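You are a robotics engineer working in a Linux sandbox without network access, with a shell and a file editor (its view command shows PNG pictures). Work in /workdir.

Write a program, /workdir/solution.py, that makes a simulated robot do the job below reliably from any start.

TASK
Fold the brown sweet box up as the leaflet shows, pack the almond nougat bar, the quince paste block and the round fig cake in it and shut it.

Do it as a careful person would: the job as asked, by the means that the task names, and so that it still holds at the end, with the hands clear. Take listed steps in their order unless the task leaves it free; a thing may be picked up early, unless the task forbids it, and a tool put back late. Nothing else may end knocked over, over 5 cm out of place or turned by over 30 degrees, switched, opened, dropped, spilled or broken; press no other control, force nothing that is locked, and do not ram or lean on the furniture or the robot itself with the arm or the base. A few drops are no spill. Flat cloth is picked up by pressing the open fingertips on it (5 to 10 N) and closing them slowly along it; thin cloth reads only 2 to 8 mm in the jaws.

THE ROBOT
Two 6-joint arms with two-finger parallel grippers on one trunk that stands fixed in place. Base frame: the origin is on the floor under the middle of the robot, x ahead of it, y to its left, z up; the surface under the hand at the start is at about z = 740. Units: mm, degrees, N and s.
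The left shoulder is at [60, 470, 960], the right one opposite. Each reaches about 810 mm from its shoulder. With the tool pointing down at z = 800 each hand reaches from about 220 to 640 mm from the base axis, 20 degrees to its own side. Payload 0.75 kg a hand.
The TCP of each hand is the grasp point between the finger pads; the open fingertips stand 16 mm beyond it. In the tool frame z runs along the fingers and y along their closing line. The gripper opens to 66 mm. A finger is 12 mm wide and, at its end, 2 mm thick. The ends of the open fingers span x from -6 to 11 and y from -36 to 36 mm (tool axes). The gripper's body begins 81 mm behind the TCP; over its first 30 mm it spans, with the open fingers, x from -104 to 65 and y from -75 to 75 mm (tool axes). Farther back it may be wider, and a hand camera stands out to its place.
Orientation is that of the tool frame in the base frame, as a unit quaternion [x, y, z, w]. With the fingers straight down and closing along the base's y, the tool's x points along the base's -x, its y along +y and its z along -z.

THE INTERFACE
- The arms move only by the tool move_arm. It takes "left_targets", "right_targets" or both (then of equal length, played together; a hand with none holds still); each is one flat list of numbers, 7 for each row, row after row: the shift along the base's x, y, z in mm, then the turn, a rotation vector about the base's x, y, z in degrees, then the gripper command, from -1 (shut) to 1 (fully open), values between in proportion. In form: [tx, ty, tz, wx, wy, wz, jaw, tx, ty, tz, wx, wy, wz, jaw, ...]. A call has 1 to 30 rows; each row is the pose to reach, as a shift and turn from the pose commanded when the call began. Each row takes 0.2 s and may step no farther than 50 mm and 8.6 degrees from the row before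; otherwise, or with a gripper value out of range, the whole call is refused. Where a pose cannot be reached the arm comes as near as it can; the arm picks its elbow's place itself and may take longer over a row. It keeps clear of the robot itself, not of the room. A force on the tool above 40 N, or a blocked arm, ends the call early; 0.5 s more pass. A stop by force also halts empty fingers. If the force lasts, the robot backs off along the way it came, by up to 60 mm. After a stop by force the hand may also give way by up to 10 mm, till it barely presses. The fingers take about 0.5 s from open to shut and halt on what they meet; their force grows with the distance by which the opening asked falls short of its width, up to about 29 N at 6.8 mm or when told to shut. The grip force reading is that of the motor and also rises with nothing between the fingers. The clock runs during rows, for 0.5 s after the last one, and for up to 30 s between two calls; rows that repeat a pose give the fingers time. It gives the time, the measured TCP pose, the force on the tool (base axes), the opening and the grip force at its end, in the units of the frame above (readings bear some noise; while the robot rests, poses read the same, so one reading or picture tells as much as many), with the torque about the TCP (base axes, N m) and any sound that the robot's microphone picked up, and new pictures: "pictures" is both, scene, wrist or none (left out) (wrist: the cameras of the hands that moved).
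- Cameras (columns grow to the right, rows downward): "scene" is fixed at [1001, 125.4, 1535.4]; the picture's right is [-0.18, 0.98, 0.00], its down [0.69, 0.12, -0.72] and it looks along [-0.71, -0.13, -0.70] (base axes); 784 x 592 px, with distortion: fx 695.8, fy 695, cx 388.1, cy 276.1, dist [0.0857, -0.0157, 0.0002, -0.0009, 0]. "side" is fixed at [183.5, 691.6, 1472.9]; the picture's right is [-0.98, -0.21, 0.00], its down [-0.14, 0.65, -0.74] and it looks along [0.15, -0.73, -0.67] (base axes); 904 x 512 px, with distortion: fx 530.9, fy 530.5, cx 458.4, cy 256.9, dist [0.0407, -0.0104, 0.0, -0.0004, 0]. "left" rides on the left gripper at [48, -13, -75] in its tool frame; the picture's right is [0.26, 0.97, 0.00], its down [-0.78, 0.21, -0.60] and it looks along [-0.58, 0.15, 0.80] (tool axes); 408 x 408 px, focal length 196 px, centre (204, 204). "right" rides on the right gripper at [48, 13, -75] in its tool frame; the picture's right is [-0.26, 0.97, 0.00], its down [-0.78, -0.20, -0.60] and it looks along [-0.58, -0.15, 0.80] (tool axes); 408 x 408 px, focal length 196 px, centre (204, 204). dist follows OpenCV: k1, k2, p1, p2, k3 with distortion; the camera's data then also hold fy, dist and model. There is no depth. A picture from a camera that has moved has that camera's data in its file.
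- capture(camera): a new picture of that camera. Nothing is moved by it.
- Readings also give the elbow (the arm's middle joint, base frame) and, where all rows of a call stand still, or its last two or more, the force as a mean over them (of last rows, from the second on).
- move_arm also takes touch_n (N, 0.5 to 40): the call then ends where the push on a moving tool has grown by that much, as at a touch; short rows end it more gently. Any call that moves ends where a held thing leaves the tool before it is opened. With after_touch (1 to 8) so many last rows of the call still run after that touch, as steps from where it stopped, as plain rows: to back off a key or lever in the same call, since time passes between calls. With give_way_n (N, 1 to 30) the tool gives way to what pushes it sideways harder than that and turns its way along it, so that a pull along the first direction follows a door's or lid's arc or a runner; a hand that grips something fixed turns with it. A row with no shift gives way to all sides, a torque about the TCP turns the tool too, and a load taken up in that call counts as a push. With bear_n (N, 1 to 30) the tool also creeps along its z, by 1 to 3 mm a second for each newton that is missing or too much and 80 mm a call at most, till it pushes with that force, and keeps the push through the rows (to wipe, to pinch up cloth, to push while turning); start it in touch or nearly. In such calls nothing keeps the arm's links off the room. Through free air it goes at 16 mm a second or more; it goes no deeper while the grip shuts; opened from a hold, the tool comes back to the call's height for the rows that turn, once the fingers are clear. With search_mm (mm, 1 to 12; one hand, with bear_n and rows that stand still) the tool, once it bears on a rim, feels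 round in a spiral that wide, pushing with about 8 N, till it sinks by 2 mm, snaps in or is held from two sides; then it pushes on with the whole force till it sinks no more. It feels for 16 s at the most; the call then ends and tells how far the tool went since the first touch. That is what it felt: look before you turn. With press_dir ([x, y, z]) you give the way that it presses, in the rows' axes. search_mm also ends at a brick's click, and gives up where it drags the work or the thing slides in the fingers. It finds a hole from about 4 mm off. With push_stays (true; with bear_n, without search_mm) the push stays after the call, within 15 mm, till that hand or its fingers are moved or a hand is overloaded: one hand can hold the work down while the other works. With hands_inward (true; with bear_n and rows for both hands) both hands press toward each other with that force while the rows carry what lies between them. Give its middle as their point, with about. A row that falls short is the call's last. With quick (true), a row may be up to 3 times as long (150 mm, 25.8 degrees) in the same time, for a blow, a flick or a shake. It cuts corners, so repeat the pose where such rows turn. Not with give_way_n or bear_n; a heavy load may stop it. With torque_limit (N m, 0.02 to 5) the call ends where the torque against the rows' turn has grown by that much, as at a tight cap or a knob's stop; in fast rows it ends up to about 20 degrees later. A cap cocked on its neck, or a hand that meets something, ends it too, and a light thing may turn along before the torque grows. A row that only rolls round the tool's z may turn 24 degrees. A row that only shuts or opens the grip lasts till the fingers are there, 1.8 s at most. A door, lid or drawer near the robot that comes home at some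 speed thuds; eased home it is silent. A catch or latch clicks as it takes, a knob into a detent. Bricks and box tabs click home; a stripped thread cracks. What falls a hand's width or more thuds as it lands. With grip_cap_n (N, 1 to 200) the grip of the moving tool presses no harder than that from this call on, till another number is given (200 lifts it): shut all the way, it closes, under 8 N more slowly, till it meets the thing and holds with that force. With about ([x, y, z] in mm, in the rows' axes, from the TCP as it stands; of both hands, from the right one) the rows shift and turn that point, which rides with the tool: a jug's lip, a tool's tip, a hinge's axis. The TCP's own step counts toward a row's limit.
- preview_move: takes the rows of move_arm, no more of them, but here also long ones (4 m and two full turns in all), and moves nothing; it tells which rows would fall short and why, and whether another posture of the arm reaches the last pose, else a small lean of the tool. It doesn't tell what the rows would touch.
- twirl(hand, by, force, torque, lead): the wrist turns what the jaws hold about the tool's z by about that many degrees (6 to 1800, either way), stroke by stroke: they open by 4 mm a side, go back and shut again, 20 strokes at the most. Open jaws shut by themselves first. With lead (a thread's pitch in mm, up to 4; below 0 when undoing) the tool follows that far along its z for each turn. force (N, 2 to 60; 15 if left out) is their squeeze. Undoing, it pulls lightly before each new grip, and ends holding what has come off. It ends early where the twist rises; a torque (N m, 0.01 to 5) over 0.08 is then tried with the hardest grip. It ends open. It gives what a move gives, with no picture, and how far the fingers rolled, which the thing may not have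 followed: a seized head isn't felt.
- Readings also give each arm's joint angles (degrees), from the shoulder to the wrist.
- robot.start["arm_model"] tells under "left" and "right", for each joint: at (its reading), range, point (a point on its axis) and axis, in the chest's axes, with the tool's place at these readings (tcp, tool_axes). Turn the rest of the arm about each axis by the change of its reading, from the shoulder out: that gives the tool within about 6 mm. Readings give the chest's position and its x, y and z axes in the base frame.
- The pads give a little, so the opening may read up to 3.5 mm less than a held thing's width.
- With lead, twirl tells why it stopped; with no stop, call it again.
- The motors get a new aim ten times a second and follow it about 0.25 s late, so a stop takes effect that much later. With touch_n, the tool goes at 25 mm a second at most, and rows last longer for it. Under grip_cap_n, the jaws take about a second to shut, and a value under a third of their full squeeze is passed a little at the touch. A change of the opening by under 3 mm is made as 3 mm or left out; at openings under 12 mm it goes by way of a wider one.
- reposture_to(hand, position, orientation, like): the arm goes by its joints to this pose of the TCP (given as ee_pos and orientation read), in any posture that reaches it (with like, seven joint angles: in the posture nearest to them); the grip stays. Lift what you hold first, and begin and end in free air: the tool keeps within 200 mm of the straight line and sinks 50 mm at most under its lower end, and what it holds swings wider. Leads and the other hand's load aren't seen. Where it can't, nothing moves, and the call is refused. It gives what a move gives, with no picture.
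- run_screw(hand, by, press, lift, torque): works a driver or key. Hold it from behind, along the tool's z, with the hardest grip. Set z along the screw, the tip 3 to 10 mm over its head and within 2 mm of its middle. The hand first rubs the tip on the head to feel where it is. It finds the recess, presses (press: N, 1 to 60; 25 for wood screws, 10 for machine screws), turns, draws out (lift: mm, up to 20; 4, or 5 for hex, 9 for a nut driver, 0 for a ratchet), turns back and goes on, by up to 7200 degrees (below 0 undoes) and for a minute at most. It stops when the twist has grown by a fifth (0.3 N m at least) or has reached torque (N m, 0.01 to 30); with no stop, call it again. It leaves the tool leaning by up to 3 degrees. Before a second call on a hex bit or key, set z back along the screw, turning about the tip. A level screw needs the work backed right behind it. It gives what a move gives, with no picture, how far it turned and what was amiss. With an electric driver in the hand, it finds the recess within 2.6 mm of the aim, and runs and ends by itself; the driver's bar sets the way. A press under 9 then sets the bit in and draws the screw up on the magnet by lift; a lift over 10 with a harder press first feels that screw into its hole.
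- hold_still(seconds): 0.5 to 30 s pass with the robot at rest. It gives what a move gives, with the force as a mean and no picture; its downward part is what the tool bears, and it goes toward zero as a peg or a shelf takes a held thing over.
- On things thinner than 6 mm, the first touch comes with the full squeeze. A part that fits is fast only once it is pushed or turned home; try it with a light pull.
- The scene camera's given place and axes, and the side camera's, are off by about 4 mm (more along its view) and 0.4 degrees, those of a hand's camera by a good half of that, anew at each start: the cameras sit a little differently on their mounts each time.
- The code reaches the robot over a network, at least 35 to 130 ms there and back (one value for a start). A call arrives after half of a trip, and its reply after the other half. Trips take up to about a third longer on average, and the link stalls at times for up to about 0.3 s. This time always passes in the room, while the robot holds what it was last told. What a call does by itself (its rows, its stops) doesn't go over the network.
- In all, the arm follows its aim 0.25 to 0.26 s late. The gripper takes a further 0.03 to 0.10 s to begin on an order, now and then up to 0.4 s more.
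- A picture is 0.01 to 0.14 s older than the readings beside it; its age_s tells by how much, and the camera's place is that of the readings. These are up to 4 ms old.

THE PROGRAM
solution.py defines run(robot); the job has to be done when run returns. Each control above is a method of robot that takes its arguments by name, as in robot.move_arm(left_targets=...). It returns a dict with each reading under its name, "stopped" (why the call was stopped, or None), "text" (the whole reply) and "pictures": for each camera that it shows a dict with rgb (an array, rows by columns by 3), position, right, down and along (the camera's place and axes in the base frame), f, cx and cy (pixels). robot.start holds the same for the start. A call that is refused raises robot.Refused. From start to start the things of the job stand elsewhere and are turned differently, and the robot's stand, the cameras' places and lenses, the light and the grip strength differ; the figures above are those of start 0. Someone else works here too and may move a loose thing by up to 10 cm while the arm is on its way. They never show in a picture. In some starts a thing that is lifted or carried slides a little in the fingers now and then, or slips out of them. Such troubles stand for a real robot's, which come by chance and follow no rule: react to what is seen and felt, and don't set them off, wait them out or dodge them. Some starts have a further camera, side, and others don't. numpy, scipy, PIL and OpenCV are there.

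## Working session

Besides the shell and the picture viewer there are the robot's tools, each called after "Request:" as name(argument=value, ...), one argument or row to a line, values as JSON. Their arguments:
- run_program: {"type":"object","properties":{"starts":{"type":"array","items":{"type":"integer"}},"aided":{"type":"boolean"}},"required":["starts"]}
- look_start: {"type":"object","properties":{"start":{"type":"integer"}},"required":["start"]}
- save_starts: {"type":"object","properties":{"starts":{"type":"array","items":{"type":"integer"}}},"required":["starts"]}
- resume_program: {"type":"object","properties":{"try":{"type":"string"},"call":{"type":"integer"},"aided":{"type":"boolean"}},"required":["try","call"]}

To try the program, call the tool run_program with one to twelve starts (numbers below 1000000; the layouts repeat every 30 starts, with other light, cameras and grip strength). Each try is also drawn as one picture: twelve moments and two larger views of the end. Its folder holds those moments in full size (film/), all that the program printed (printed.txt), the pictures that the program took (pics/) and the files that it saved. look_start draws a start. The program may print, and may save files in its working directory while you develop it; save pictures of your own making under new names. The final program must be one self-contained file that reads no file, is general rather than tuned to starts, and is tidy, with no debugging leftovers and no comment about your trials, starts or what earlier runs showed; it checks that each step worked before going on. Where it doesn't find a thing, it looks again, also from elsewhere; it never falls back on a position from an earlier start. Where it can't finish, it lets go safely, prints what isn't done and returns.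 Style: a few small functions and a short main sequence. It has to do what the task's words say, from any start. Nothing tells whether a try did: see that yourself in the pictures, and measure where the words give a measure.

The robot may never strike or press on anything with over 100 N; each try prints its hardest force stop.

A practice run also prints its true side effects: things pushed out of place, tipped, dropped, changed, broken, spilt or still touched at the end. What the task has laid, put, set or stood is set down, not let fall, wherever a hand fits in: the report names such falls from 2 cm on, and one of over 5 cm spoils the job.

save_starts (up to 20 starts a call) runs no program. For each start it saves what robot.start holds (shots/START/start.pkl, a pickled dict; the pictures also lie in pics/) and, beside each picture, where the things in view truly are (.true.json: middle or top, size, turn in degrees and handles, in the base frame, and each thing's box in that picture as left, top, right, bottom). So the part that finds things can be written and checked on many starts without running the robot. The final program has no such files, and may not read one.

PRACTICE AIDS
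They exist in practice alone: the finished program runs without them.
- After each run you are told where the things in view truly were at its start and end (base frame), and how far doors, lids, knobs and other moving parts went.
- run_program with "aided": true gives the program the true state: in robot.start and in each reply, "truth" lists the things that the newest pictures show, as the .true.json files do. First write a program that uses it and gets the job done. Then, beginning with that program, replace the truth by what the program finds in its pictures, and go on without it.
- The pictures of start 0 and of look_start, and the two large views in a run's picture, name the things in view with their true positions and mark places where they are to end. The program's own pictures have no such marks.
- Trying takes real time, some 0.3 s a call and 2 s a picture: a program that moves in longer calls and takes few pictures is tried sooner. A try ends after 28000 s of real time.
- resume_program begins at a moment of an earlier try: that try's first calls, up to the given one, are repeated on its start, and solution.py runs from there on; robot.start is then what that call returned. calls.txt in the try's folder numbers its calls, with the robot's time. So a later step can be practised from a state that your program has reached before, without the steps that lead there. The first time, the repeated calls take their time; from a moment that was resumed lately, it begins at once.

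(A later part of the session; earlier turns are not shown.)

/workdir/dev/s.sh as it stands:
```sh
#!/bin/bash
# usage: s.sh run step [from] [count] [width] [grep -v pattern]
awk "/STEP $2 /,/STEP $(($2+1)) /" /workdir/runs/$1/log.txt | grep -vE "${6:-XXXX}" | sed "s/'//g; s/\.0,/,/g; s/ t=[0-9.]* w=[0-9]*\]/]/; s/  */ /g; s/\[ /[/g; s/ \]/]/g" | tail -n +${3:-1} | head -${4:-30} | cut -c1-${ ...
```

Request:
run_program(
  starts=[210,211,212,213,216,217,218,220,221,222],
)

```text
start 210: the program ran to its end; ended at 903 s after 498 calls; force stops 0; side effects: none; picture: runs/060_start210/film.png
truly, at the start (base frame, mm): brown sweet box middle [370.0, -94.0, 741.0], turned 21.0 degrees; almond nougat bar middle [261.0, -377.0, 750.0], turned -141.0 degrees; brown sweet box inside top [369.0, -93.0, 743.0], turned 21.0 degrees; quince paste block middle [409.0, -382.0, 751.0], turned -111.0 degrees; round fig cake middle [471.0, 348.0, 751.0], turned 112.0 degrees; brown sweet box back wall middle [325.0, 21.0, 741.0], turned to -0.0 degrees (shut 90.0, open 0.0); brown sweet box right back ear middle [435.0, 63.0, 741.0], turned to 0.0 degrees (shut 90.0, open 0.0); brown sweet box lid middle [282.0, 131.0, 741.0], turned to 0.0 degrees (shut 90.0, open 0.0); brown sweet box left back ear middle [215.0, -23.0, 741.0], turned to 0.0 degrees (shut 90.0, open 0.0); brown sweet box right lid wing middle [381.0, 173.0, 741.0], turned to 0.0 degrees (shut 90.0, open 0.0); brown sweet box right side middle [480.0, -51.0, 741.0], turned to 0.0 degrees (shut 90.0, open 0.0); brown sweet box inner wall middle [436.0, -264.0, 741.0], turned to -0.0 degrees (shut 90.0, open 0.0); brown sweet box left lid wing middle [180.0, 95.0, 741.0], turned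 to 0.0 degrees (shut 90.0, open 0.0); brown sweet box wall top middle [425.0, -237.0, 741.0], turned to -0.0 degrees (shut 90.0, open 0.0); brown sweet box left side middle [260.0, -137.0, 741.0], turned to 0.0 degrees (shut 90.0, open 0.0); brown sweet box front wall middle [414.0, -209.0, 741.0], turned to -0.0 degrees (shut 90.0, open 0.0)
truly, at the end (base frame, mm): brown sweet box middle [362.0, 1.0, 741.0], turned 0.0 degrees; brown sweet box wall top middle [362.0, -92.0, 795.0], turned to 89.4 degrees (shut 90.0, open 0.0); brown sweet box front wall middle [362.0, -95.0, 768.0], turned to 89.5 degrees (shut 90.0, open 0.0); brown sweet box back wall middle [362.0, 98.0, 768.0], turned to 89.2 degrees (shut 90.0, open 0.0); brown sweet box left front ear middle [300.0, -92.0, 768.0], turned to 89.6 degrees (shut 90.0, open 0.0); brown sweet box inner wall middle [362.0, -89.0, 768.0], turned to 91.0 degrees (shut 90.0, open 0.0); brown sweet box lid middle [362.0, 7.0, 792.0], turned to 92.2 degrees (shut 90.0, open 0.0); brown sweet box left lid wing middle [276.0, 4.0, 771.0], turned to 93.3 degrees (shut 90.0, open 0.0); sweet box leaflet middle [693.0, -172.0, 873.0], turned -98.0 degrees; brown sweet box left side middle [270.0, 1.0, 768.0], turned to 89.9 degrees (shut 90.0, open 0.0); brown sweet box right side middle [454.0, 2.0, 768.0], turned to 89.4 degrees (shut 90.0, open 0.0)
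truly, parts that move: brown sweet box back wall turns from 90 (shut) to 0 (open) degrees: -0 at the start, -0.2 to 90.5 on the way, 89.2 at the end; brown sweet box right back ear turns from 90 (shut) to 0 (open) degrees: 0 at the start, -70.1 to 147.1 on the way, 89.6 at the end; brown sweet box lid turns from 90 (shut) to 0 (open) degrees: 0 at the start, -0.6 to 92.2 on the way, 92.2 at the end; brown sweet box left back ear turns from 90 (shut) to 0 (open) degrees: 0 at the start, -61.3 to 150.8 on the way, 89.6 at the end; brown sweet box right lid wing turns from 90 (shut) to 0 (open) degrees: 0 at the start, 0 to 159.6 on the way, 93 at the end; brown sweet box right side turns from 90 (shut) to 0 (open) degrees: 0 at the start, 0 to 158.5 on the way, 89.4 at the end; brown sweet box inner wall turns from 90 (shut) to 0 (open) degrees: -0 at the start, -0 to 111.2 on the way, 91 at the end; brown sweet box left lid wing turns from 90 (shut) to 0 (open) degrees: 0 at the start, 0 to 159.7 on the way, 93.3 at the end
The box is folded, packed and shut.

start 211: the program ran to its end; ended at 909 s after 487 calls; force stops 0; side effects: none; picture: runs/060_start211/film.png
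truly, at the start (base frame, mm): brown sweet box middle [349.0, -60.0, 741.0], turned 33.0 degrees; almond nougat bar middle [299.0, -426.0, 750.0], turned -89.0 degrees; brown sweet box inside top [348.0, -59.0, 743.0], turned 33.0 degrees; quince paste block middle [528.0, -368.0, 751.0], turned -9.0 degrees; round fig cake middle [339.0, 373.0, 751.0], turned -82.0 degrees; brown sweet box right back ear middle [381.0, 107.0, 741.0], turned to 0.0 degrees (shut 90.0, open 0.0); brown sweet box back wall middle [282.0, 43.0, 741.0], turned to -0.0 degrees (shut 90.0, open 0.0); brown sweet box right side middle [448.0, 5.0, 741.0], turned to 0.0 degrees (shut 90.0, open 0.0); brown sweet box right lid wing middle [305.0, 204.0, 741.0], turned to 0.0 degrees (shut 90.0, open 0.0); brown sweet box lid middle [217.0, 142.0, 741.0], turned to -0.0 degrees (shut 90.0, open 0.0); brown sweet box left back ear middle [183.0, -22.0, 741.0], turned to 0.0 degrees (shut 90.0, open 0.0); brown sweet box inner wall middle [449.0, -213.0, 741.0], turned to -0.0 degrees (shut 90.0, open 0.0); brown sweet box wall top middle [433.0, -188.0, 741.0], turned to -0.0 degrees (shut 90.0, open 0.0); brown sweet box left side middle [250.0, -125.0, 741.0], turned to 0.0 degrees (shut 90.0, open 0.0); brown sweet box left lid wing middle [125.0, 85.0, 741.0], turned to 0.0 degrees (shut 90.0, open 0.0); brown sweet box left front ear middle [318.0, -227.0, 741.0], turned to -0.0 degrees (shut 90.0, open 0.0)
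truly, at the end (base frame, mm): brown sweet box middle [365.0, 3.0, 741.0], turned 0.0 degrees; brown sweet box wall top middle [366.0, -91.0, 795.0], turned to 88.2 degrees (shut 90.0, open 0.0); brown sweet box front wall middle [366.0, -94.0, 768.0], turned to 89.5 degrees (shut 90.0, open 0.0); brown sweet box back wall middle [364.0, 100.0, 768.0], turned to 88.5 degrees (shut 90.0, open 0.0); brown sweet box inner wall middle [366.0, -87.0, 769.0], turned to 92.2 degrees (shut 90.0, open 0.0); brown sweet box lid flap middle [366.0, -83.0, 767.0], turned to 85.5 degrees (shut 90.0, open 0.0); brown sweet box lid middle [365.0, 9.0, 792.0], turned to 93.2 degrees (shut 90.0, open 0.0); brown sweet box left lid wing middle [279.0, 6.0, 771.0], turned to 93.4 degrees (shut 90.0, open 0.0); brown sweet box left side middle [273.0, 2.0, 768.0], turned to 89.9 degrees (shut 90.0, open 0.0); brown sweet box right lid wing middle [451.0, 7.0, 771.0], turned to 91.8 degrees (shut 90.0, open 0.0); brown sweet box right side middle [457.0, 4.0, 768.0], turned to 89.5 degrees (shut 90.0, open 0.0)
truly, parts that move: brown sweet box right back ear turns from 90 (shut) to 0 (open) degrees: 0 at the start, -70.9 to 148 on the way, 89.5 at the end; brown sweet box back wall turns from 90 (shut) to 0 (open) degrees: -0 at the start, -0.2 to 90.5 on the way, 88.5 at the end; brown sweet box right side turns from 90 (shut) to 0 (open) degrees: 0 at the start, 0 to 158.7 on the way, 89.5 at the end; brown sweet box right lid wing turns from 90 (shut) to 0 (open) degrees: 0 at the start, 0 to 158.2 on the way, 91.8 at the end; brown sweet box lid turns from 90 (shut) to 0 (open) degrees: -0 at the start, -1.2 to 93.2 on the way, 93.2 at the end; brown sweet box left back ear turns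 from 90 (shut) to 0 (open) degrees: 0 at the start, -55.6 to 153.1 on the way, 89.5 at the end; brown sweet box inner wall turns from 90 (shut) to 0 (open) degrees: -0 at the start, -0 to 109.3 on the way, 92.2 at the end; brown sweet box wall top turns from 90 (shut) to 0 (open) degrees: -0 at the start, -0 to 96.4 on the way, 88.2 at the end
The box is folded, packed and shut.

start 212: the program ran to its end; ended at 866 s after 457 calls; force stops 0; side effects: none; picture: runs/060_start212/film.png
truly, at the start (base frame, mm): brown sweet box middle [344.0, -84.0, 741.0], turned 18.0 degrees; almond nougat bar middle [308.0, -445.0, 750.0], turned -64.0 degrees; brown sweet box inside top [344.0, -82.0, 743.0], turned 18.0 degrees; quince paste block middle [460.0, -530.0, 751.0], turned -109.0 degrees; round fig cake middle [426.0, 467.0, 751.0], turned 80.0 degrees; brown sweet box back wall middle [306.0, 34.0, 741.0], turned to -0.0 degrees (shut 90.0, open 0.0); brown sweet box right back ear middle [419.0, 69.0, 741.0], turned to 0.0 degrees (shut 90.0, open 0.0); brown sweet box right side middle [457.0, -48.0, 741.0], turned to 0.0 degrees (shut 90.0, open 0.0); brown sweet box lid middle [270.0, 146.0, 741.0], turned to 0.0 degrees (shut 90.0, open 0.0); brown sweet box right lid wing middle [372.0, 182.0, 741.0], turned to 0.0 degrees (shut 90.0, open 0.0); brown sweet box left back ear middle [194.0, -3.0, 741.0], turned to 0.0 degrees (shut 90.0, open 0.0); brown sweet box left side middle [232.0, -120.0, 741.0], turned to 0.0 degrees (shut 90.0, open 0.0); brown sweet box left lid wing middle [167.0, 116.0, 741.0], turned to 0.0 degrees (shut 90.0, open 0.0); brown sweet box inner wall middle [400.0, -258.0, 741.0], turned to -0.0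 degrees (shut 90.0, open 0.0); brown sweet box front wall middle [382.0, -201.0, 741.0], turned to -0.0 degrees (shut 90.0, open 0.0); brown sweet box right front ear middle [494.0, -165.0, 741.0], turned to -0.0 degrees (shut 90.0, open 0.0)
truly, at the end (base frame, mm): brown sweet box wall top middle [370.0, -94.0, 795.0], turned to 89.9 degrees (shut 90.0, open 0.0); brown sweet box back wall middle [374.0, 96.0, 768.0], turned to 89.2 degrees (shut 90.0, open 0.0); brown sweet box front wall middle [370.0, -97.0, 768.0], turned to 89.5 degrees (shut 90.0, open 0.0); brown sweet box inner wall middle [371.0, -91.0, 768.0], turned to 90.6 degrees (shut 90.0, open 0.0); brown sweet box lid middle [373.0, 5.0, 792.0], turned to 92.6 degrees (shut 90.0, open 0.0); brown sweet box left lid wing middle [287.0, 4.0, 771.0], turned to 95.2 degrees (shut 90.0, open 0.0); brown sweet box left side middle [281.0, 1.0, 768.0], turned to 89.4 degrees (shut 90.0, open 0.0); brown sweet box right lid wing middle [459.0, 1.0, 771.0], turned to 92.5 degrees (shut 90.0, open 0.0); brown sweet box right side middle [464.0, -2.0, 768.0], turned to 90.0 degrees (shut 90.0, open 0.0); sweet box leaflet middle [721.0, -169.0, 873.0], turned -104.0 degrees
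truly, parts that move: brown sweet box back wall turns from 90 (shut) to 0 (open) degrees: -0 at the start, -0.3 to 90.5 on the way, 89.2 at the end; brown sweet box right back ear turns from 90 (shut) to 0 (open) degrees: 0 at the start, -69.5 to 149.6 on the way, 89.6 at the end; brown sweet box right side turns from 90 (shut) to 0 (open) degrees: 0 at the start, 0 to 158.3 on the way, 90 at the end; brown sweet box lid turns from 90 (shut) to 0 (open) degrees: 0 at the start, -1.8 to 92.6 on the way, 92.6 at the end; brown sweet box right lid wing turns from 90 (shut) to 0 (open) degrees: 0 at the start, 0 to 158.8 on the way, 92.5 at the end; brown sweet box left back ear turns from 90 (shut) to 0 (open) degrees: 0 at the start, -54.3 to 147.7 on the way, 89.6 at the end; brown sweet box left side turns from 90 (shut) to 0 (open) degrees: 0 at the start, 0 to 153.6 on the way, 89.4 at the end; brown sweet box left lid wing turns from 90 (shut) to 0 (open) degrees: 0 at the start, 0 to 162.9 on the way, 95.2 at the end
While packing the round fig cake: stopped in row 4 (left hand): the held thing left the tool; the commanded pose is now the measured one.
The box is folded, packed and shut.

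start 213: the program ran to its end; ended at 896 s after 497 calls; force stops 0; side effects: none; picture: runs/060_start213/film.png
truly, at the start (base frame, mm): brown sweet box middle [395.0, -99.0, 741.0], turned 28.0 degrees; almond nougat bar middle [228.0, -322.0, 750.0], turned 173.0 degrees; brown sweet box inside top [394.0, -97.0, 743.0], turned 28.0 degrees; quince paste block middle [313.0, -458.0, 751.0], turned 77.0 degrees; round fig cake middle [386.0, 429.0, 751.0], turned -74.0 degrees; brown sweet box left front ear middle [349.0, -263.0, 741.0], turned to -0.0 degrees (shut 90.0, open 0.0); brown sweet box back wall middle [336.0, 10.0, 741.0], turned to -0.0 degrees (shut 90.0, open 0.0); brown sweet box right back ear middle [441.0, 65.0, 741.0], turned to 0.0 degrees (shut 90.0, open 0.0); brown sweet box lid middle [281.0, 114.0, 741.0], turned to -0.0 degrees (shut 90.0, open 0.0); brown sweet box front wall middle [453.0, -207.0, 741.0], turned to -0.0 degrees (shut 90.0, open 0.0); brown sweet box wall top middle [467.0, -234.0, 741.0], turned to -0.0 degrees (shut 90.0, open 0.0); brown sweet box inner wall middle [481.0, -260.0, 741.0], turned to -0.0 degrees (shut 90.0, open 0.0); brown sweet box right lid wing middle [374.0, 168.0, 741.0], turned to 0.0 degrees (shut 90.0, open 0.0); brown sweet box left side middle [291.0, -155.0, 741.0], turned to 0.0 degrees (shut 90.0, open 0.0); brown sweet box left back ear middle [233.0, -47.0, 741.0], turned to 0.0 degrees (shut 90.0, open 0.0); brown sweet box left lid wing middle [184.0, 66.0, 741.0], turned to 0.0 degrees (shut 90.0, open 0.0)
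truly, at the end (base frame, mm): brown sweet box wall top middle [364.0, -94.0, 795.0], turned to 89.1 degrees (shut 90.0, open 0.0); brown sweet box front wall middle [364.0, -97.0, 768.0], turned to 89.5 degrees (shut 90.0, open 0.0); brown sweet box back wall middle [369.0, 97.0, 768.0], turned to 89.1 degrees (shut 90.0, open 0.0); brown sweet box inner wall middle [364.0, -91.0, 768.0], turned to 91.3 degrees (shut 90.0, open 0.0); brown sweet box lid flap middle [364.0, -87.0, 768.0], turned to 86.4 degrees (shut 90.0, open 0.0); brown sweet box lid middle [367.0, 5.0, 792.0], turned to 92.3 degrees (shut 90.0, open 0.0); brown sweet box left lid wing middle [281.0, 5.0, 771.0], turned to 93.9 degrees (shut 90.0, open 0.0); brown sweet box left side middle [275.0, 2.0, 768.0], turned to 89.4 degrees (shut 90.0, open 0.0); brown sweet box right lid wing middle [452.0, 0.0, 771.0], turned to 95.0 degrees (shut 90.0, open 0.0); brown sweet box right side middle [458.0, -3.0, 768.0], turned to 89.4 degrees (shut 90.0, open 0.0)
truly, parts that move: brown sweet box left front ear turns from 90 (shut) to 0 (open) degrees: -0 at the start, -59.8 to 136.4 on the way, 89.6 at the end; brown sweet box back wall turns from 90 (shut) to 0 (open) degrees: -0 at the start, -0.2 to 90.5 on the way, 89.1 at the end; brown sweet box right back ear turns from 90 (shut) to 0 (open) degrees: 0 at the start, -71.3 to 147.2 on the way, 89.6 at the end; brown sweet box lid turns from 90 (shut) to 0 (open) degrees: -0 at the start, -1.2 to 92.3 on the way, 92.3 at the end; brown sweet box front wall turns from 90 (shut) to 0 (open) degrees: -0 at the start, -0 to 93.9 on the way, 89.5 at the end; brown sweet box wall top turns from 90 (shut) to 0 (open) degrees: -0 at the start, -0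 to 97.2 on the way, 89.1 at the end; brown sweet box inner wall turns from 90 (shut) to 0 (open) degrees: -0 at the start, -0 to 117.1 on the way, 91.3 at the end; brown sweet box right lid wing turns from 90 (shut) to 0 (open) degrees: 0 at the start, 0 to 163.7 on the way, 95 at the end
The box is folded, packed and shut.

start 216: the program ran to its end; ended at 837 s after 452 calls; force stops 0; side effects: none; picture: runs/060_start216/film.png
truly, at the start (base frame, mm): brown sweet box middle [371.0, 5.0, 741.0], turned 17.0 degrees; almond nougat bar middle [253.0, -414.0, 750.0], turned -140.0 degrees; brown sweet box inside top [371.0, 6.0, 743.0], turned 17.0 degrees; quince paste block middle [533.0, -410.0, 751.0], turned 126.0 degrees; round fig cake middle [490.0, 460.0, 751.0], turned -57.0 degrees; brown sweet box inner wall middle [426.0, -169.0, 741.0], turned to -0.0 degrees (shut 90.0, open 0.0); brown sweet box wall top middle [417.0, -141.0, 741.0], turned to -0.0 degrees (shut 90.0, open 0.0); brown sweet box left front ear middle [295.0, -148.0, 741.0], turned to -0.0 degrees (shut 90.0, open 0.0); brown sweet box front wall middle [408.0, -113.0, 741.0], turned to -0.0 degrees (shut 90.0, open 0.0); brown sweet box back wall middle [334.0, 122.0, 741.0], turned to -0.0 degrees (shut 90.0, open 0.0); brown sweet box right front ear middle [520.0, -77.0, 741.0], turned to -0.0 degrees (shut 90.0, open 0.0); brown sweet box left side middle [258.0, -31.0, 741.0], turned to 0.0 degrees (shut 90.0, open 0.0); brown sweet box left back ear middle [222.0, 86.0, 741.0], turned to 0.0 degrees (shut 90.0, open 0.0); brown sweet box right back ear middle [447.0, 157.0, 741.0], turned to 0.0 degrees (shut 90.0, open 0.0); brown sweet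 box lid middle [298.0, 235.0, 741.0], turned to 0.0 degrees (shut 90.0, open 0.0); brown sweet box right side middle [484.0, 40.0, 741.0], turned to 0.0 degrees (shut 90.0, open 0.0)
truly, at the end (base frame, mm): brown sweet box wall top middle [365.0, -97.0, 795.0], turned to 89.5 degrees (shut 90.0, open 0.0); brown sweet box front wall middle [365.0, -101.0, 768.0], turned to 89.5 degrees (shut 90.0, open 0.0); brown sweet box inner wall middle [365.0, -94.0, 768.0], turned to 91.0 degrees (shut 90.0, open 0.0); brown sweet box back wall middle [363.0, 94.0, 768.0], turned to 87.9 degrees (shut 90.0, open 0.0); brown sweet box lid flap middle [365.0, -90.0, 767.0], turned to 84.5 degrees (shut 90.0, open 0.0); brown sweet box lid middle [364.0, 3.0, 792.0], turned to 93.9 degrees (shut 90.0, open 0.0); brown sweet box left side middle [273.0, -5.0, 768.0], turned to 89.6 degrees (shut 90.0, open 0.0); brown sweet box left lid wing middle [278.0, 0.0, 771.0], turned to 93.2 degrees (shut 90.0, open 0.0); brown sweet box right lid wing middle [451.0, 1.0, 771.0], turned to 91.4 degrees (shut 90.0, open 0.0); brown sweet box right side middle [456.0, -3.0, 768.0], turned to 89.5 degrees (shut 90.0, open 0.0)
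truly, parts that move: brown sweet box inner wall turns from 90 (shut) to 0 (open) degrees: -0 at the start, -0 to 111.2 on the way, 91 at the end; brown sweet box wall top turns from 90 (shut) to 0 (open) degrees: -0 at the start, -0.1 to 96.4 on the way, 89.5 at the end; brown sweet box left front ear turns from 90 (shut) to 0 (open) degrees: -0 at the start, -56.3 to 137.9 on the way, 89.6 at the end; brown sweet box front wall turns from 90 (shut) to 0 (open) degrees: -0 at the start, -0.2 to 93.6 on the way, 89.5 at the end; brown sweet box back wall turns from 90 (shut) to 0 (open) degrees: -0 at the start, -1.2 to 90.5 on the way, 87.9 at the end; brown sweet box right front ear turns from 90 (shut) to 0 (open) degrees: -0 at the start, -72.3 to 139.1 on the way, 89.6 at the end; brown sweet box left side turns from 90 (shut) to 0 (open) degrees: 0 at the start, 0 to 154.2 on the way, 89.6 at the end; brown sweet box left back ear turns from 90 (shut) to 0 (open) degrees: 0 at the start, -56.3 to 148.9 on the way, 89.5 at the end
The box is folded, packed and shut.

start 217: the program ran to its end; ended at 845 s after 450 calls; force stops 0; side effects: none; picture: runs/060_start217/film.png
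truly, at the start (base frame, mm): brown sweet box middle [342.0, -158.0, 741.0], turned 9.0 degrees; almond nougat bar middle [503.0, -428.0, 750.0], turned 130.0 degrees; brown sweet box inside top [342.0, -156.0, 743.0], turned 9.0 degrees; quince paste block middle [390.0, -574.0, 751.0], turned -63.0 degrees; round fig cake middle [659.0, 297.0, 751.0], turned 19.0 degrees; brown sweet box back wall middle [323.0, -36.0, 741.0], turned to -0.0 degrees (shut 90.0, open 0.0); brown sweet box lid middle [306.0, 81.0, 741.0], turned to -0.0 degrees (shut 90.0, open 0.0); brown sweet box right back ear middle [440.0, -19.0, 741.0], turned to 0.0 degrees (shut 90.0, open 0.0); brown sweet box right lid wing middle [412.0, 100.0, 741.0], turned to 0.0 degrees (shut 90.0, open 0.0); brown sweet box left back ear middle [207.0, -55.0, 741.0], turned to 0.0 degrees (shut 90.0, open 0.0); brown sweet box left lid wing middle [198.0, 68.0, 741.0], turned to 0.0 degrees (shut 90.0, open 0.0); brown sweet box inner wall middle [370.0, -338.0, 741.0], turned to -0.0 degrees (shut 90.0, open 0.0); brown sweet box right side middle [459.0, -140.0, 741.0], turned to 0.0 degrees (shut 90.0, open 0.0); brown sweet box wall top middle [365.0, -309.0, 741.0], turned to -0.0 degrees (shut 90.0, open 0.0); brown sweet box front wall middle [361.0, -280.0, 741.0], turned to -0.0 degrees (shut 90.0, open 0.0); brown sweet box lid flap middle [288.0, 193.0, 741.0], turned to 0.0 degrees (shut 90.0, open 0.0)
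truly, at the end (base frame, mm): brown sweet box wall top middle [374.0, -95.0, 795.0], turned to 82.8 degrees (shut 90.0, open 0.0); brown sweet box front wall middle [374.0, -98.0, 768.0], turned to 89.6 degrees (shut 90.0, open 0.0); brown sweet box back wall middle [373.0, 96.0, 768.0], turned to 87.9 degrees (shut 90.0, open 0.0); brown sweet box inner wall middle [374.0, -92.0, 769.0], turned to 97.4 degrees (shut 90.0, open 0.0); brown sweet box right back ear middle [435.0, 92.0, 768.0], turned to 89.5 degrees (shut 90.0, open 0.0); brown sweet box lid middle [373.0, 5.0, 791.0], turned to 94.0 degrees (shut 90.0, open 0.0); brown sweet box left side middle [282.0, -2.0, 768.0], turned to 89.7 degrees (shut 90.0, open 0.0); brown sweet box right lid wing middle [459.0, 3.0, 770.0], turned to 92.7 degrees (shut 90.0, open 0.0); brown sweet box right side middle [465.0, -1.0, 768.0], turned to 89.6 degrees (shut 90.0, open 0.0)
truly, parts that move: brown sweet box back wall turns from 90 (shut) to 0 (open) degrees: -0 at the start, -0.6 to 90.5 on the way, 87.9 at the end; brown sweet box lid turns from 90 (shut) to 0 (open) degrees: -0 at the start, -0.6 to 94 on the way, 94 at the end; brown sweet box right back ear turns from 90 (shut) to 0 (open) degrees: 0 at the start, -72.3 to 147.7 on the way, 89.5 at the end; brown sweet box right lid wing turns from 90 (shut) to 0 (open) degrees: 0 at the start, 0 to 159.4 on the way, 92.7 at the end; brown sweet box left back ear turns from 90 (shut) to 0 (open) degrees: 0 at the start, -64.3 to 148.5 on the way, 89.5 at the end; brown sweet box left lid wing turns from 90 (shut) to 0 (open) degrees: 0 at the start, 0 to 160.1 on the way, 93.5 at the end; brown sweet box inner wall turns from 90 (shut) to 0 (open)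 degrees: -0 at the start, -0 to 118.4 on the way, 97.4 at the end; brown sweet box right side turns from 90 (shut) to 0 (open) degrees: 0 at the start, 0 to 159.1 on the way, 89.6 at the end
The box is folded, packed and shut.

start 218: the program ran to its end; ended at 894 s after 470 calls; force stops 0; side effects: none; picture: runs/060_start218/film.png
truly, at the start (base frame, mm): brown sweet box middle [446.0, -137.0, 741.0], turned 31.0 degrees; almond nougat bar middle [509.0, -474.0, 750.0], turned -123.0 degrees; brown sweet box inside top [445.0, -136.0, 743.0], turned 31.0 degrees; quince paste block middle [764.0, -363.0, 751.0], turned -128.0 degrees; round fig cake middle [430.0, 379.0, 751.0], turned -171.0 degrees; brown sweet box lid middle [321.0, 69.0, 741.0], turned to 0.0 degrees (shut 90.0, open 0.0); brown sweet box back wall middle [382.0, -32.0, 741.0], turned to -0.0 degrees (shut 90.0, open 0.0); brown sweet box right lid wing middle [412.0, 128.0, 741.0], turned to 0.0 degrees (shut 90.0, open 0.0); brown sweet box left lid wing middle [227.0, 17.0, 741.0], turned to 0.0 degrees (shut 90.0, open 0.0); brown sweet box right back ear middle [484.0, 29.0, 741.0], turned to 0.0 degrees (shut 90.0, open 0.0); brown sweet box left back ear middle [282.0, -93.0, 741.0], turned to 0.0 degrees (shut 90.0, open 0.0); brown sweet box lid flap middle [262.0, 166.0, 741.0], turned to 0.0 degrees (shut 90.0, open 0.0); brown sweet box right side middle [547.0, -76.0, 741.0], turned to 0.0 degrees (shut 90.0, open 0.0); brown sweet box left side middle [345.0, -198.0, 741.0], turned to 0.0 degrees (shut 90.0, open 0.0); brown sweet box left front ear middle [409.0, -303.0, 741.0], turned to -0.0 degrees (shut 90.0, open 0.0); brown sweet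 box wall top middle [526.0, -268.0, 741.0], turned to -0.0 degrees (shut 90.0, open 0.0)
truly, at the end (base frame, mm): brown sweet box wall top middle [372.0, -93.0, 795.0], turned to 88.6 degrees (shut 90.0, open 0.0); brown sweet box back wall middle [377.0, 98.0, 768.0], turned to 87.7 degrees (shut 90.0, open 0.0); brown sweet box front wall middle [372.0, -97.0, 768.0], turned to 89.5 degrees (shut 90.0, open 0.0); brown sweet box inner wall middle [372.0, -90.0, 769.0], turned to 91.9 degrees (shut 90.0, open 0.0); brown sweet box lid flap middle [373.0, -86.0, 768.0], turned to 84.9 degrees (shut 90.0, open 0.0); brown sweet box lid middle [375.0, 7.0, 792.0], turned to 93.5 degrees (shut 90.0, open 0.0); brown sweet box left lid wing middle [289.0, 6.0, 772.0], turned to 93.9 degrees (shut 90.0, open 0.0); brown sweet box left side middle [283.0, 2.0, 768.0], turned to 89.5 degrees (shut 90.0, open 0.0); brown sweet box right lid wing middle [461.0, 2.0, 771.0], turned to 91.4 degrees (shut 90.0, open 0.0); brown sweet box right side middle [466.0, -2.0, 768.0], turned to 89.5 degrees (shut 90.0, open 0.0)
truly, parts that move: brown sweet box lid turns from 90 (shut) to 0 (open) degrees: 0 at the start, -1.4 to 93.6 on the way, 93.5 at the end; brown sweet box back wall turns from 90 (shut) to 0 (open) degrees: -0 at the start, -0.8 to 90.5 on the way, 87.7 at the end; brown sweet box right lid wing turns from 90 (shut) to 0 (open) degrees: 0 at the start, 0 to 157.3 on the way, 91.4 at the end; brown sweet box left lid wing turns from 90 (shut) to 0 (open) degrees: 0 at the start, 0 to 161.3 on the way, 93.9 at the end; brown sweet box right back ear turns from 90 (shut) to 0 (open) degrees: 0 at the start, -70 to 147.4 on the way, 89.5 at the end; brown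 sweet box left back ear turns from 90 (shut) to 0 (open) degrees: 0 at the start, -62.4 to 147.2 on the way, 89.5 at the end; brown sweet box lid flap turns from 90 (shut) to 0 (open) degrees: 0 at the start, 0 to 117.2 on the way, 84.9 at the end; brown sweet box right side turns from 90 (shut) to 0 (open) degrees: 0 at the start, 0 to 158.4 on the way, 89.5 at the end
The box is folded, packed and shut.

start 220: the program ran to its end; ended at 855 s after 473 calls; force stops 0; side effects: none; picture: runs/060_start220/film.png
truly, at the start (base frame, mm): brown sweet box middle [466.0, -164.0, 741.0], turned 3.0 degrees; almond nougat bar middle [516.0, -417.0, 750.0], turned -2.0 degrees; brown sweet box inside top [466.0, -163.0, 743.0], turned 3.0 degrees; quince paste block middle [451.0, -516.0, 751.0], turned 177.0 degrees; round fig cake middle [618.0, 276.0, 751.0], turned 117.0 degrees; brown sweet box inner wall middle [475.0, -347.0, 741.0], turned to -0.0 degrees (shut 90.0, open 0.0); brown sweet box left lid wing middle [347.0, 75.0, 741.0], turned to 0.0 degrees (shut 90.0, open 0.0); brown sweet box wall top middle [474.0, -317.0, 741.0], turned to -0.0 degrees (shut 90.0, open 0.0); brown sweet box left back ear middle [343.0, -48.0, 741.0], turned to 0.0 degrees (shut 90.0, open 0.0); brown sweet box left front ear middle [354.0, -293.0, 741.0], turned to -0.0 degrees (shut 90.0, open 0.0); brown sweet box front wall middle [472.0, -288.0, 741.0], turned to -0.0 degrees (shut 90.0, open 0.0); brown sweet box lid middle [455.0, 77.0, 741.0], turned to 0.0 degrees (shut 90.0, open 0.0); brown sweet box back wall middle [460.0, -41.0, 741.0], turned to -0.0 degrees (shut 90.0, open 0.0); brown sweet box left side middle [348.0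, -170.0, 741.0], turned to 0.0 degrees (shut 90.0, open 0.0); brown sweet box right front ear middle [590.0, -281.0, 741.0], turned to -0.0 degrees (shut 90.0, open 0.0); brown sweet box lid flap middle [449.0, 190.0, 741.0], turned to 0.0 degrees (shut 90.0, open 0.0)
truly, at the end (base frame, mm): brown sweet box wall top middle [361.0, -100.0, 795.0], turned to 88.9 degrees (shut 90.0, open 0.0); brown sweet box front wall middle [361.0, -104.0, 768.0], turned to 89.5 degrees (shut 90.0, open 0.0); brown sweet box back wall middle [360.0, 91.0, 768.0], turned to 87.7 degrees (shut 90.0, open 0.0); brown sweet box inner wall middle [361.0, -97.0, 769.0], turned to 91.4 degrees (shut 90.0, open 0.0); brown sweet box lid middle [361.0, 0.0, 791.0], turned to 94.1 degrees (shut 90.0, open 0.0); brown sweet box left side middle [269.0, -7.0, 768.0], turned to 89.6 degrees (shut 90.0, open 0.0); brown sweet box left lid wing middle [275.0, -3.0, 771.0], turned to 93.2 degrees (shut 90.0, open 0.0); brown sweet box right side middle [452.0, -7.0, 768.0], turned to 89.9 degrees (shut 90.0, open 0.0)
truly, parts that move: brown sweet box inner wall turns from 90 (shut) to 0 (open) degrees: -0 at the start, -0 to 110.6 on the way, 91.4 at the end; brown sweet box left lid wing turns from 90 (shut) to 0 (open) degrees: 0 at the start, 0 to 159.7 on the way, 93.2 at the end; brown sweet box wall top turns from 90 (shut) to 0 (open) degrees: -0 at the start, -0 to 97.1 on the way, 88.9 at the end; brown sweet box left back ear turns from 90 (shut) to 0 (open) degrees: 0 at the start, -60.4 to 149 on the way, 89.5 at the end; brown sweet box left front ear turns from 90 (shut) to 0 (open) degrees: -0 at the start, -60.4 to 137.8 on the way, 89.6 at the end; brown sweet box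 front wall turns from 90 (shut) to 0 (open) degrees: -0 at the start, -0.1 to 91.8 on the way, 89.5 at the end; brown sweet box lid turns from 90 (shut) to 0 (open) degrees: 0 at the start, -1.4 to 94.2 on the way, 94.1 at the end; brown sweet box back wall turns from 90 (shut) to 0 (open) degrees: -0 at the start, -0.2 to 90.5 on the way, 87.7 at the end
The box is folded, packed and shut.

start 221: the program ran to its end; ended at 969 s after 523 calls; force stops 0; side effects: none; picture: runs/060_start221/film.png
truly, at the start (base frame, mm): brown sweet box middle [433.0, -39.0, 741.0], turned 29.0 degrees; almond nougat bar middle [421.0, -295.0, 750.0], turned 148.0 degrees; brown sweet box inside top [432.0, -38.0, 743.0], turned 29.0 degrees; quince paste block middle [658.0, -247.0, 751.0], turned 0.0 degrees; round fig cake middle [476.0, 491.0, 751.0], turned -137.0 degrees; brown sweet box left front ear middle [388.0, -203.0, 741.0], turned to -0.0 degrees (shut 90.0, open 0.0); brown sweet box left side middle [329.0, -96.0, 741.0], turned to 0.0 degrees (shut 90.0, open 0.0); brown sweet box front wall middle [492.0, -147.0, 741.0], turned to -0.0 degrees (shut 90.0, open 0.0); brown sweet box wall top middle [506.0, -173.0, 741.0], turned to -0.0 degrees (shut 90.0, open 0.0); brown sweet box inner wall middle [520.0, -199.0, 741.0], turned to -0.0 degrees (shut 90.0, open 0.0); brown sweet box left lid wing middle [221.0, 124.0, 741.0], turned to 0.0 degrees (shut 90.0, open 0.0); brown sweet box left back ear middle [270.0, 12.0, 741.0], turned to 0.0 degrees (shut 90.0, open 0.0); brown sweet box lid middle [317.0, 173.0, 741.0], turned to 0.0 degrees (shut 90.0, open 0.0); brown sweet box back wall middle [374.0, 69.0, 741.0],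 turned to -0.0 degrees (shut 90.0, open 0.0); brown sweet box lid flap middle [263.0, 272.0, 741.0], turned to 0.0 degrees (shut 90.0, open 0.0); brown sweet box right front ear middle [595.0, -90.0, 741.0], turned to -0.0 degrees (shut 90.0, open 0.0)
truly, at the end (base frame, mm): brown sweet box middle [368.0, 8.0, 741.0], turned 0.0 degrees; brown sweet box back wall middle [368.0, 105.0, 768.0], turned to 87.7 degrees (shut 90.0, open 0.0); brown sweet box wall top middle [368.0, -86.0, 795.0], turned to 86.7 degrees (shut 90.0, open 0.0); brown sweet box front wall middle [368.0, -89.0, 768.0], turned to 89.5 degrees (shut 90.0, open 0.0); brown sweet box inner wall middle [368.0, -83.0, 769.0], turned to 93.7 degrees (shut 90.0, open 0.0); brown sweet box lid flap middle [368.0, -78.0, 771.0], turned to 85.6 degrees (shut 90.0, open 0.0); brown sweet box lid middle [368.0, 15.0, 794.0], turned to 92.9 degrees (shut 90.0, open 0.0); brown sweet box left lid wing middle [282.0, 11.0, 773.0], turned to 94.3 degrees (shut 90.0, open 0.0); brown sweet box left side middle [276.0, 7.0, 768.0], turned to 89.5 degrees (shut 90.0, open 0.0); brown sweet box right lid wing middle [452.0, 11.0, 773.0], turned to 96.3 degrees (shut 90.0, open 0.0); brown sweet box right side middle [459.0, 8.0, 768.0], turned to 89.8 degrees (shut 90.0, open 0.0); sweet box leaflet middle [729.0, 209.0, 873.0], turned -71.0 degrees
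truly, parts that move: brown sweet box left front ear turns from 90 (shut) to 0 (open) degrees: -0 at the start, -57.2 to 136.2 on the way, 89.6 at the end; brown sweet box left side turns from 90 (shut) to 0 (open) degrees: 0 at the start, 0 to 154.4 on the way, 89.5 at the end; brown sweet box front wall turns from 90 (shut) to 0 (open) degrees: -0 at the start, -0 to 93.7 on the way, 89.5 at the end; brown sweet box wall top turns from 90 (shut) to 0 (open) degrees: -0 at the start, -0 to 96.9 on the way, 86.7 at the end; brown sweet box inner wall turns from 90 (shut) to 0 (open) degrees: -0 at the start, -0 to 116.4 on the way, 93.7 at the end; brown sweet box left lid wing turns from 90 (shut) to 0 (open) degrees: 0 at the start, 0 to 161.2 on the way, 94.3 at the end; brown sweet box left back ear turns from 90 (shut) to 0 (open) degrees: 0 at the start, -57.1 to 148.7 on the way, 89.5 at the end; brown sweet box lid turns from 90 (shut) to 0 (open) degrees: 0 at the start, -1.6 to 92.9 on the way, 92.9 at the end
While setting the quince paste block aside: stopped in row 4 (right hand): the held thing left the tool; the commanded pose is now the measured one.
While packing the round fig cake: stopped in row 7 (left hand): the held thing left the tool; the commanded pose is now the measured one.
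The box is folded, packed and shut.

start 222: the program ran to its end; ended at 887 s after 470 calls; force stops 0; side effects: none; picture: runs/060_start222/film.png
truly, at the start (base frame, mm): brown sweet box middle [450.0, -44.0, 741.0], turned 4.0 degrees; almond nougat bar middle [362.0, -454.0, 750.0], turned 88.0 degrees; brown sweet box inside top [450.0, -42.0, 743.0], turned 4.0 degrees; quince paste block middle [580.0, -291.0, 751.0], turned 45.0 degrees; round fig cake middle [349.0, 408.0, 751.0], turned 70.0 degrees; brown sweet box left back ear middle [324.0, 70.0, 741.0], turned to 0.0 degrees (shut 90.0, open 0.0); brown sweet box back wall middle [442.0, 79.0, 741.0], turned to -0.0 degrees (shut 90.0, open 0.0); brown sweet box left lid wing middle [325.0, 192.0, 741.0], turned to 0.0 degrees (shut 90.0, open 0.0); brown sweet box inner wall middle [463.0, -226.0, 741.0], turned to -0.0 degrees (shut 90.0, open 0.0); brown sweet box lid middle [433.0, 197.0, 741.0], turned to 0.0 degrees (shut 90.0, open 0.0); brown sweet box left side middle [333.0, -53.0, 741.0], turned to 0.0 degrees (shut 90.0, open 0.0); brown sweet box wall top middle [461.0, -197.0, 741.0], turned to -0.0 degrees (shut 90.0, open 0.0); brown sweet box front wall middle [459.0, -167.0, 741.0], turned to -0.0 degrees (shut 90.0, open 0.0); brown sweet box left front ear middle [341.0, -175.0, 741.0], turned to -0.0 degrees (shut 90.0, open 0.0); brown sweet box right back ear middle [559.0, 87.0, 741.0], turned to 0.0 degrees (shut 90.0, open 0.0); brown sweet box right lid wing middle [540.0, 208.0, 741.0], turned to 0.0 degrees (shut 90.0, open 0.0)
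truly, at the end (base frame, mm): brown sweet box wall top middle [360.0, -100.0, 795.0], turned to 89.4 degrees (shut 90.0, open 0.0); brown sweet box front wall middle [360.0, -104.0, 768.0], turned to 89.5 degrees (shut 90.0, open 0.0); brown sweet box back wall middle [362.0, 91.0, 768.0], turned to 87.7 degrees (shut 90.0, open 0.0); brown sweet box inner wall middle [360.0, -97.0, 768.0], turned to 91.1 degrees (shut 90.0, open 0.0); brown sweet box lid middle [361.0, 0.0, 792.0], turned to 93.8 degrees (shut 90.0, open 0.0); brown sweet box left lid wing middle [275.0, -2.0, 771.0], turned to 94.3 degrees (shut 90.0, open 0.0); brown sweet box left side middle [269.0, -6.0, 768.0], turned to 89.9 degrees (shut 90.0, open 0.0); brown sweet box right side middle [452.0, -8.0, 768.0], turned to 90.2 degrees (shut 90.0, open 0.0)
truly, parts that move: brown sweet box left back ear turns from 90 (shut) to 0 (open) degrees: 0 at the start, -56.2 to 153.6 on the way, 89.5 at the end; brown sweet box back wall turns from 90 (shut) to 0 (open) degrees: -0 at the start, -0.3 to 90.5 on the way, 87.7 at the end; brown sweet box left lid wing turns from 90 (shut) to 0 (open) degrees: 0 at the start, 0 to 161.4 on the way, 94.3 at the end; brown sweet box inner wall turns from 90 (shut) to 0 (open) degrees: -0 at the start, -0 to 115.9 on the way, 91.1 at the end; brown sweet box lid turns from 90 (shut) to 0 (open) degrees: 0 at the start, -1.6 to 93.9 on the way, 93.8 at the end; brown sweet box left side turns from 90 (shut) to 0 (open) degrees: 0 at the start, 0 to 154.1 on the way, 89.9 at the end; brown sweet box wall top turns from 90 (shut) to 0 (open) degrees: -0 at the start, -0.1 to 97.2 on the way, 89.4 at the end; brown sweet box front wall turns from 90 (shut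) to 0 (open) degrees: -0 at the start, -0.1 to 91.3 on the way, 89.5 at the end
The box is folded, packed and shut.
```

```bash
cd /workdir && cp solution.py dev/sol_060.py; ls runs/060_start217 runs/060_start217/film | head -30; ls runs/060_start217/pics | tail -24 | tr '\n' ' '; bash dev/s.sh 058_start23 19 1 200 200 | tail -22 | grep -E "\] r |SNAP|LOOK"
```

```text
runs/060_start217:
calls.txt
film
film.png
pics
printed.txt
solution.py

runs/060_start217/film:
00_0s.png
01_46s.png
02_111s.png
03_187s.png
04_307s.png
05_367s.png
06_518s.png
07_583s.png
08_657s.png
09_726s.png
10_782s.png
11_845s.png
439_right.json 439_right.png 445_right.json 445_right.png 448_scene.json 448_scene.png 449_side.json 449_side.png 450_left.json 450_left.png 451_right.json 451_right.png 458_scene.json 458_scene.png 459_side.json 459_side.png 471_scene.json 471_scene.png 472_side.json 472_side.png 473_left.json 473_left.png 474_right.json 474_right.png [432] r 10 tip [1.1 -104.5 36.1] miss [1.1 -1.8 -2.4] w 65.9 0.0 F [-1. -1.3 1.1] q5 32
[433] SNAP 24 [363, -2, 741.0] -1.0 0 {top: 77.6, front: 89.6, inner: 101.5, back: 90.5, earFR: 89.6, lid: 63.5, earFL: 89.6, earBR: 90, flap: 68.4, earBL: 90, wingR: 94.5}
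[434] r 11 tip [-0.5 -98.2 126.5] miss [-0.5 -0.4 1.4] w 65.9 0.1 F [-1.7 -0.6 -0.6] q5 33 
[435] r 13 tip [2.8 -78.8 105.3] miss [2.8 -1.7 -0.3] w 65.9 0.1 F [-3.1 -4.9 1.6] q5 38 
[436] SNAP flap [363, -2, 741.0] -1.0 0 {flap: 105.2, back: 89.2, top: 77.6, lid: 65.2, earBR: 89.6, earBL: 89.6, inner: 101.5, front: 89.6, earFR: 89.6, earFL: 89.6, wingR: 94.5}
[437] r 14 tip [0.9 -88.6 61.1] miss [0.9 -2.6 1.4] w 65.9 0.1 F [0.1 -3.9 3.6] q5 38 
[438] SNAP in [363, -2, 741.0] -1.0 0 {top: 77.6, flap: 96.8, inner: 101.5, front: 89.6, back: 87, lid: 85.3, earBR: 89.4, earFR: 89.6, earFL: 89.6, earBL: 89.4, wingR: 94.3}
[439] r 15 tip [-0.5 -77.7 108.4] miss [-0.5 -0.4 -0.1] w 65.9 0.0 F [-2.5 -3. 0.4] q5 34 
[440] r 16 tip [-2.3 -79. 51.3] miss [-2.3 -1.7 -4.3] w 65.9 0.1 F [1.1 1.5 2.1] q5 43 
[442] SNAP pressed [363, -2, 741.0] -1.0 0 {top: 77.6, inner: 101.5, front: 89.6, flap: 87.8, back: 89.7, lid: 92.4, earFL: 89.6, earBR: 89.6, earFR: 89.6, earBL: 89.6, wingR: 94.3}
[443] r 15 tip [-1.2 -93.3 56.3] miss [-1.2 -0.8 2.3] w 65.9 0.2 F [0. -1.5 21.1] q5 43 
[445] SNAP top [363, -2, 741.0] -1.0 0 {top: 83.1, back: 89.6, inner: 97.4, front: 90.5, flap: 86.2, lid: 92.5, earBR: 89.6, earFL: 90, earFR: 90, earBL: 89.6, wingR: 94.3}
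[447] r 15 tip [1.9 -96.3 112.7] miss [1.9 -1.6 0.4] w 65.9 0.0 F [3.2 2.4 -0.5] q5 38
[450] LOOK box [362.4 -5. -0.7] err [-0.1 -3.2 0.2] top=90/84.0 inner=90/96.1 lid=90/92.7 flap=88/86.2 earBR=78/89.6 earBL=84/89.6
[451] r 21 tip [-19.5 -374.2 175.4] miss [0.9 1.1 3.] w 65.9 0.1 F [3. 1.3 -0.3] q5 38
[452] SNAP end [363, -2, 741.0] -1.0 0 {top: 84, front: 89.5, inner: 96.1, earFL: 89.6, back: 89.3, flap: 86.2, earFR: 89.6, earBL: 89.6, earBR: 89.6, lid: 92.7, sideL: 89.7}
```

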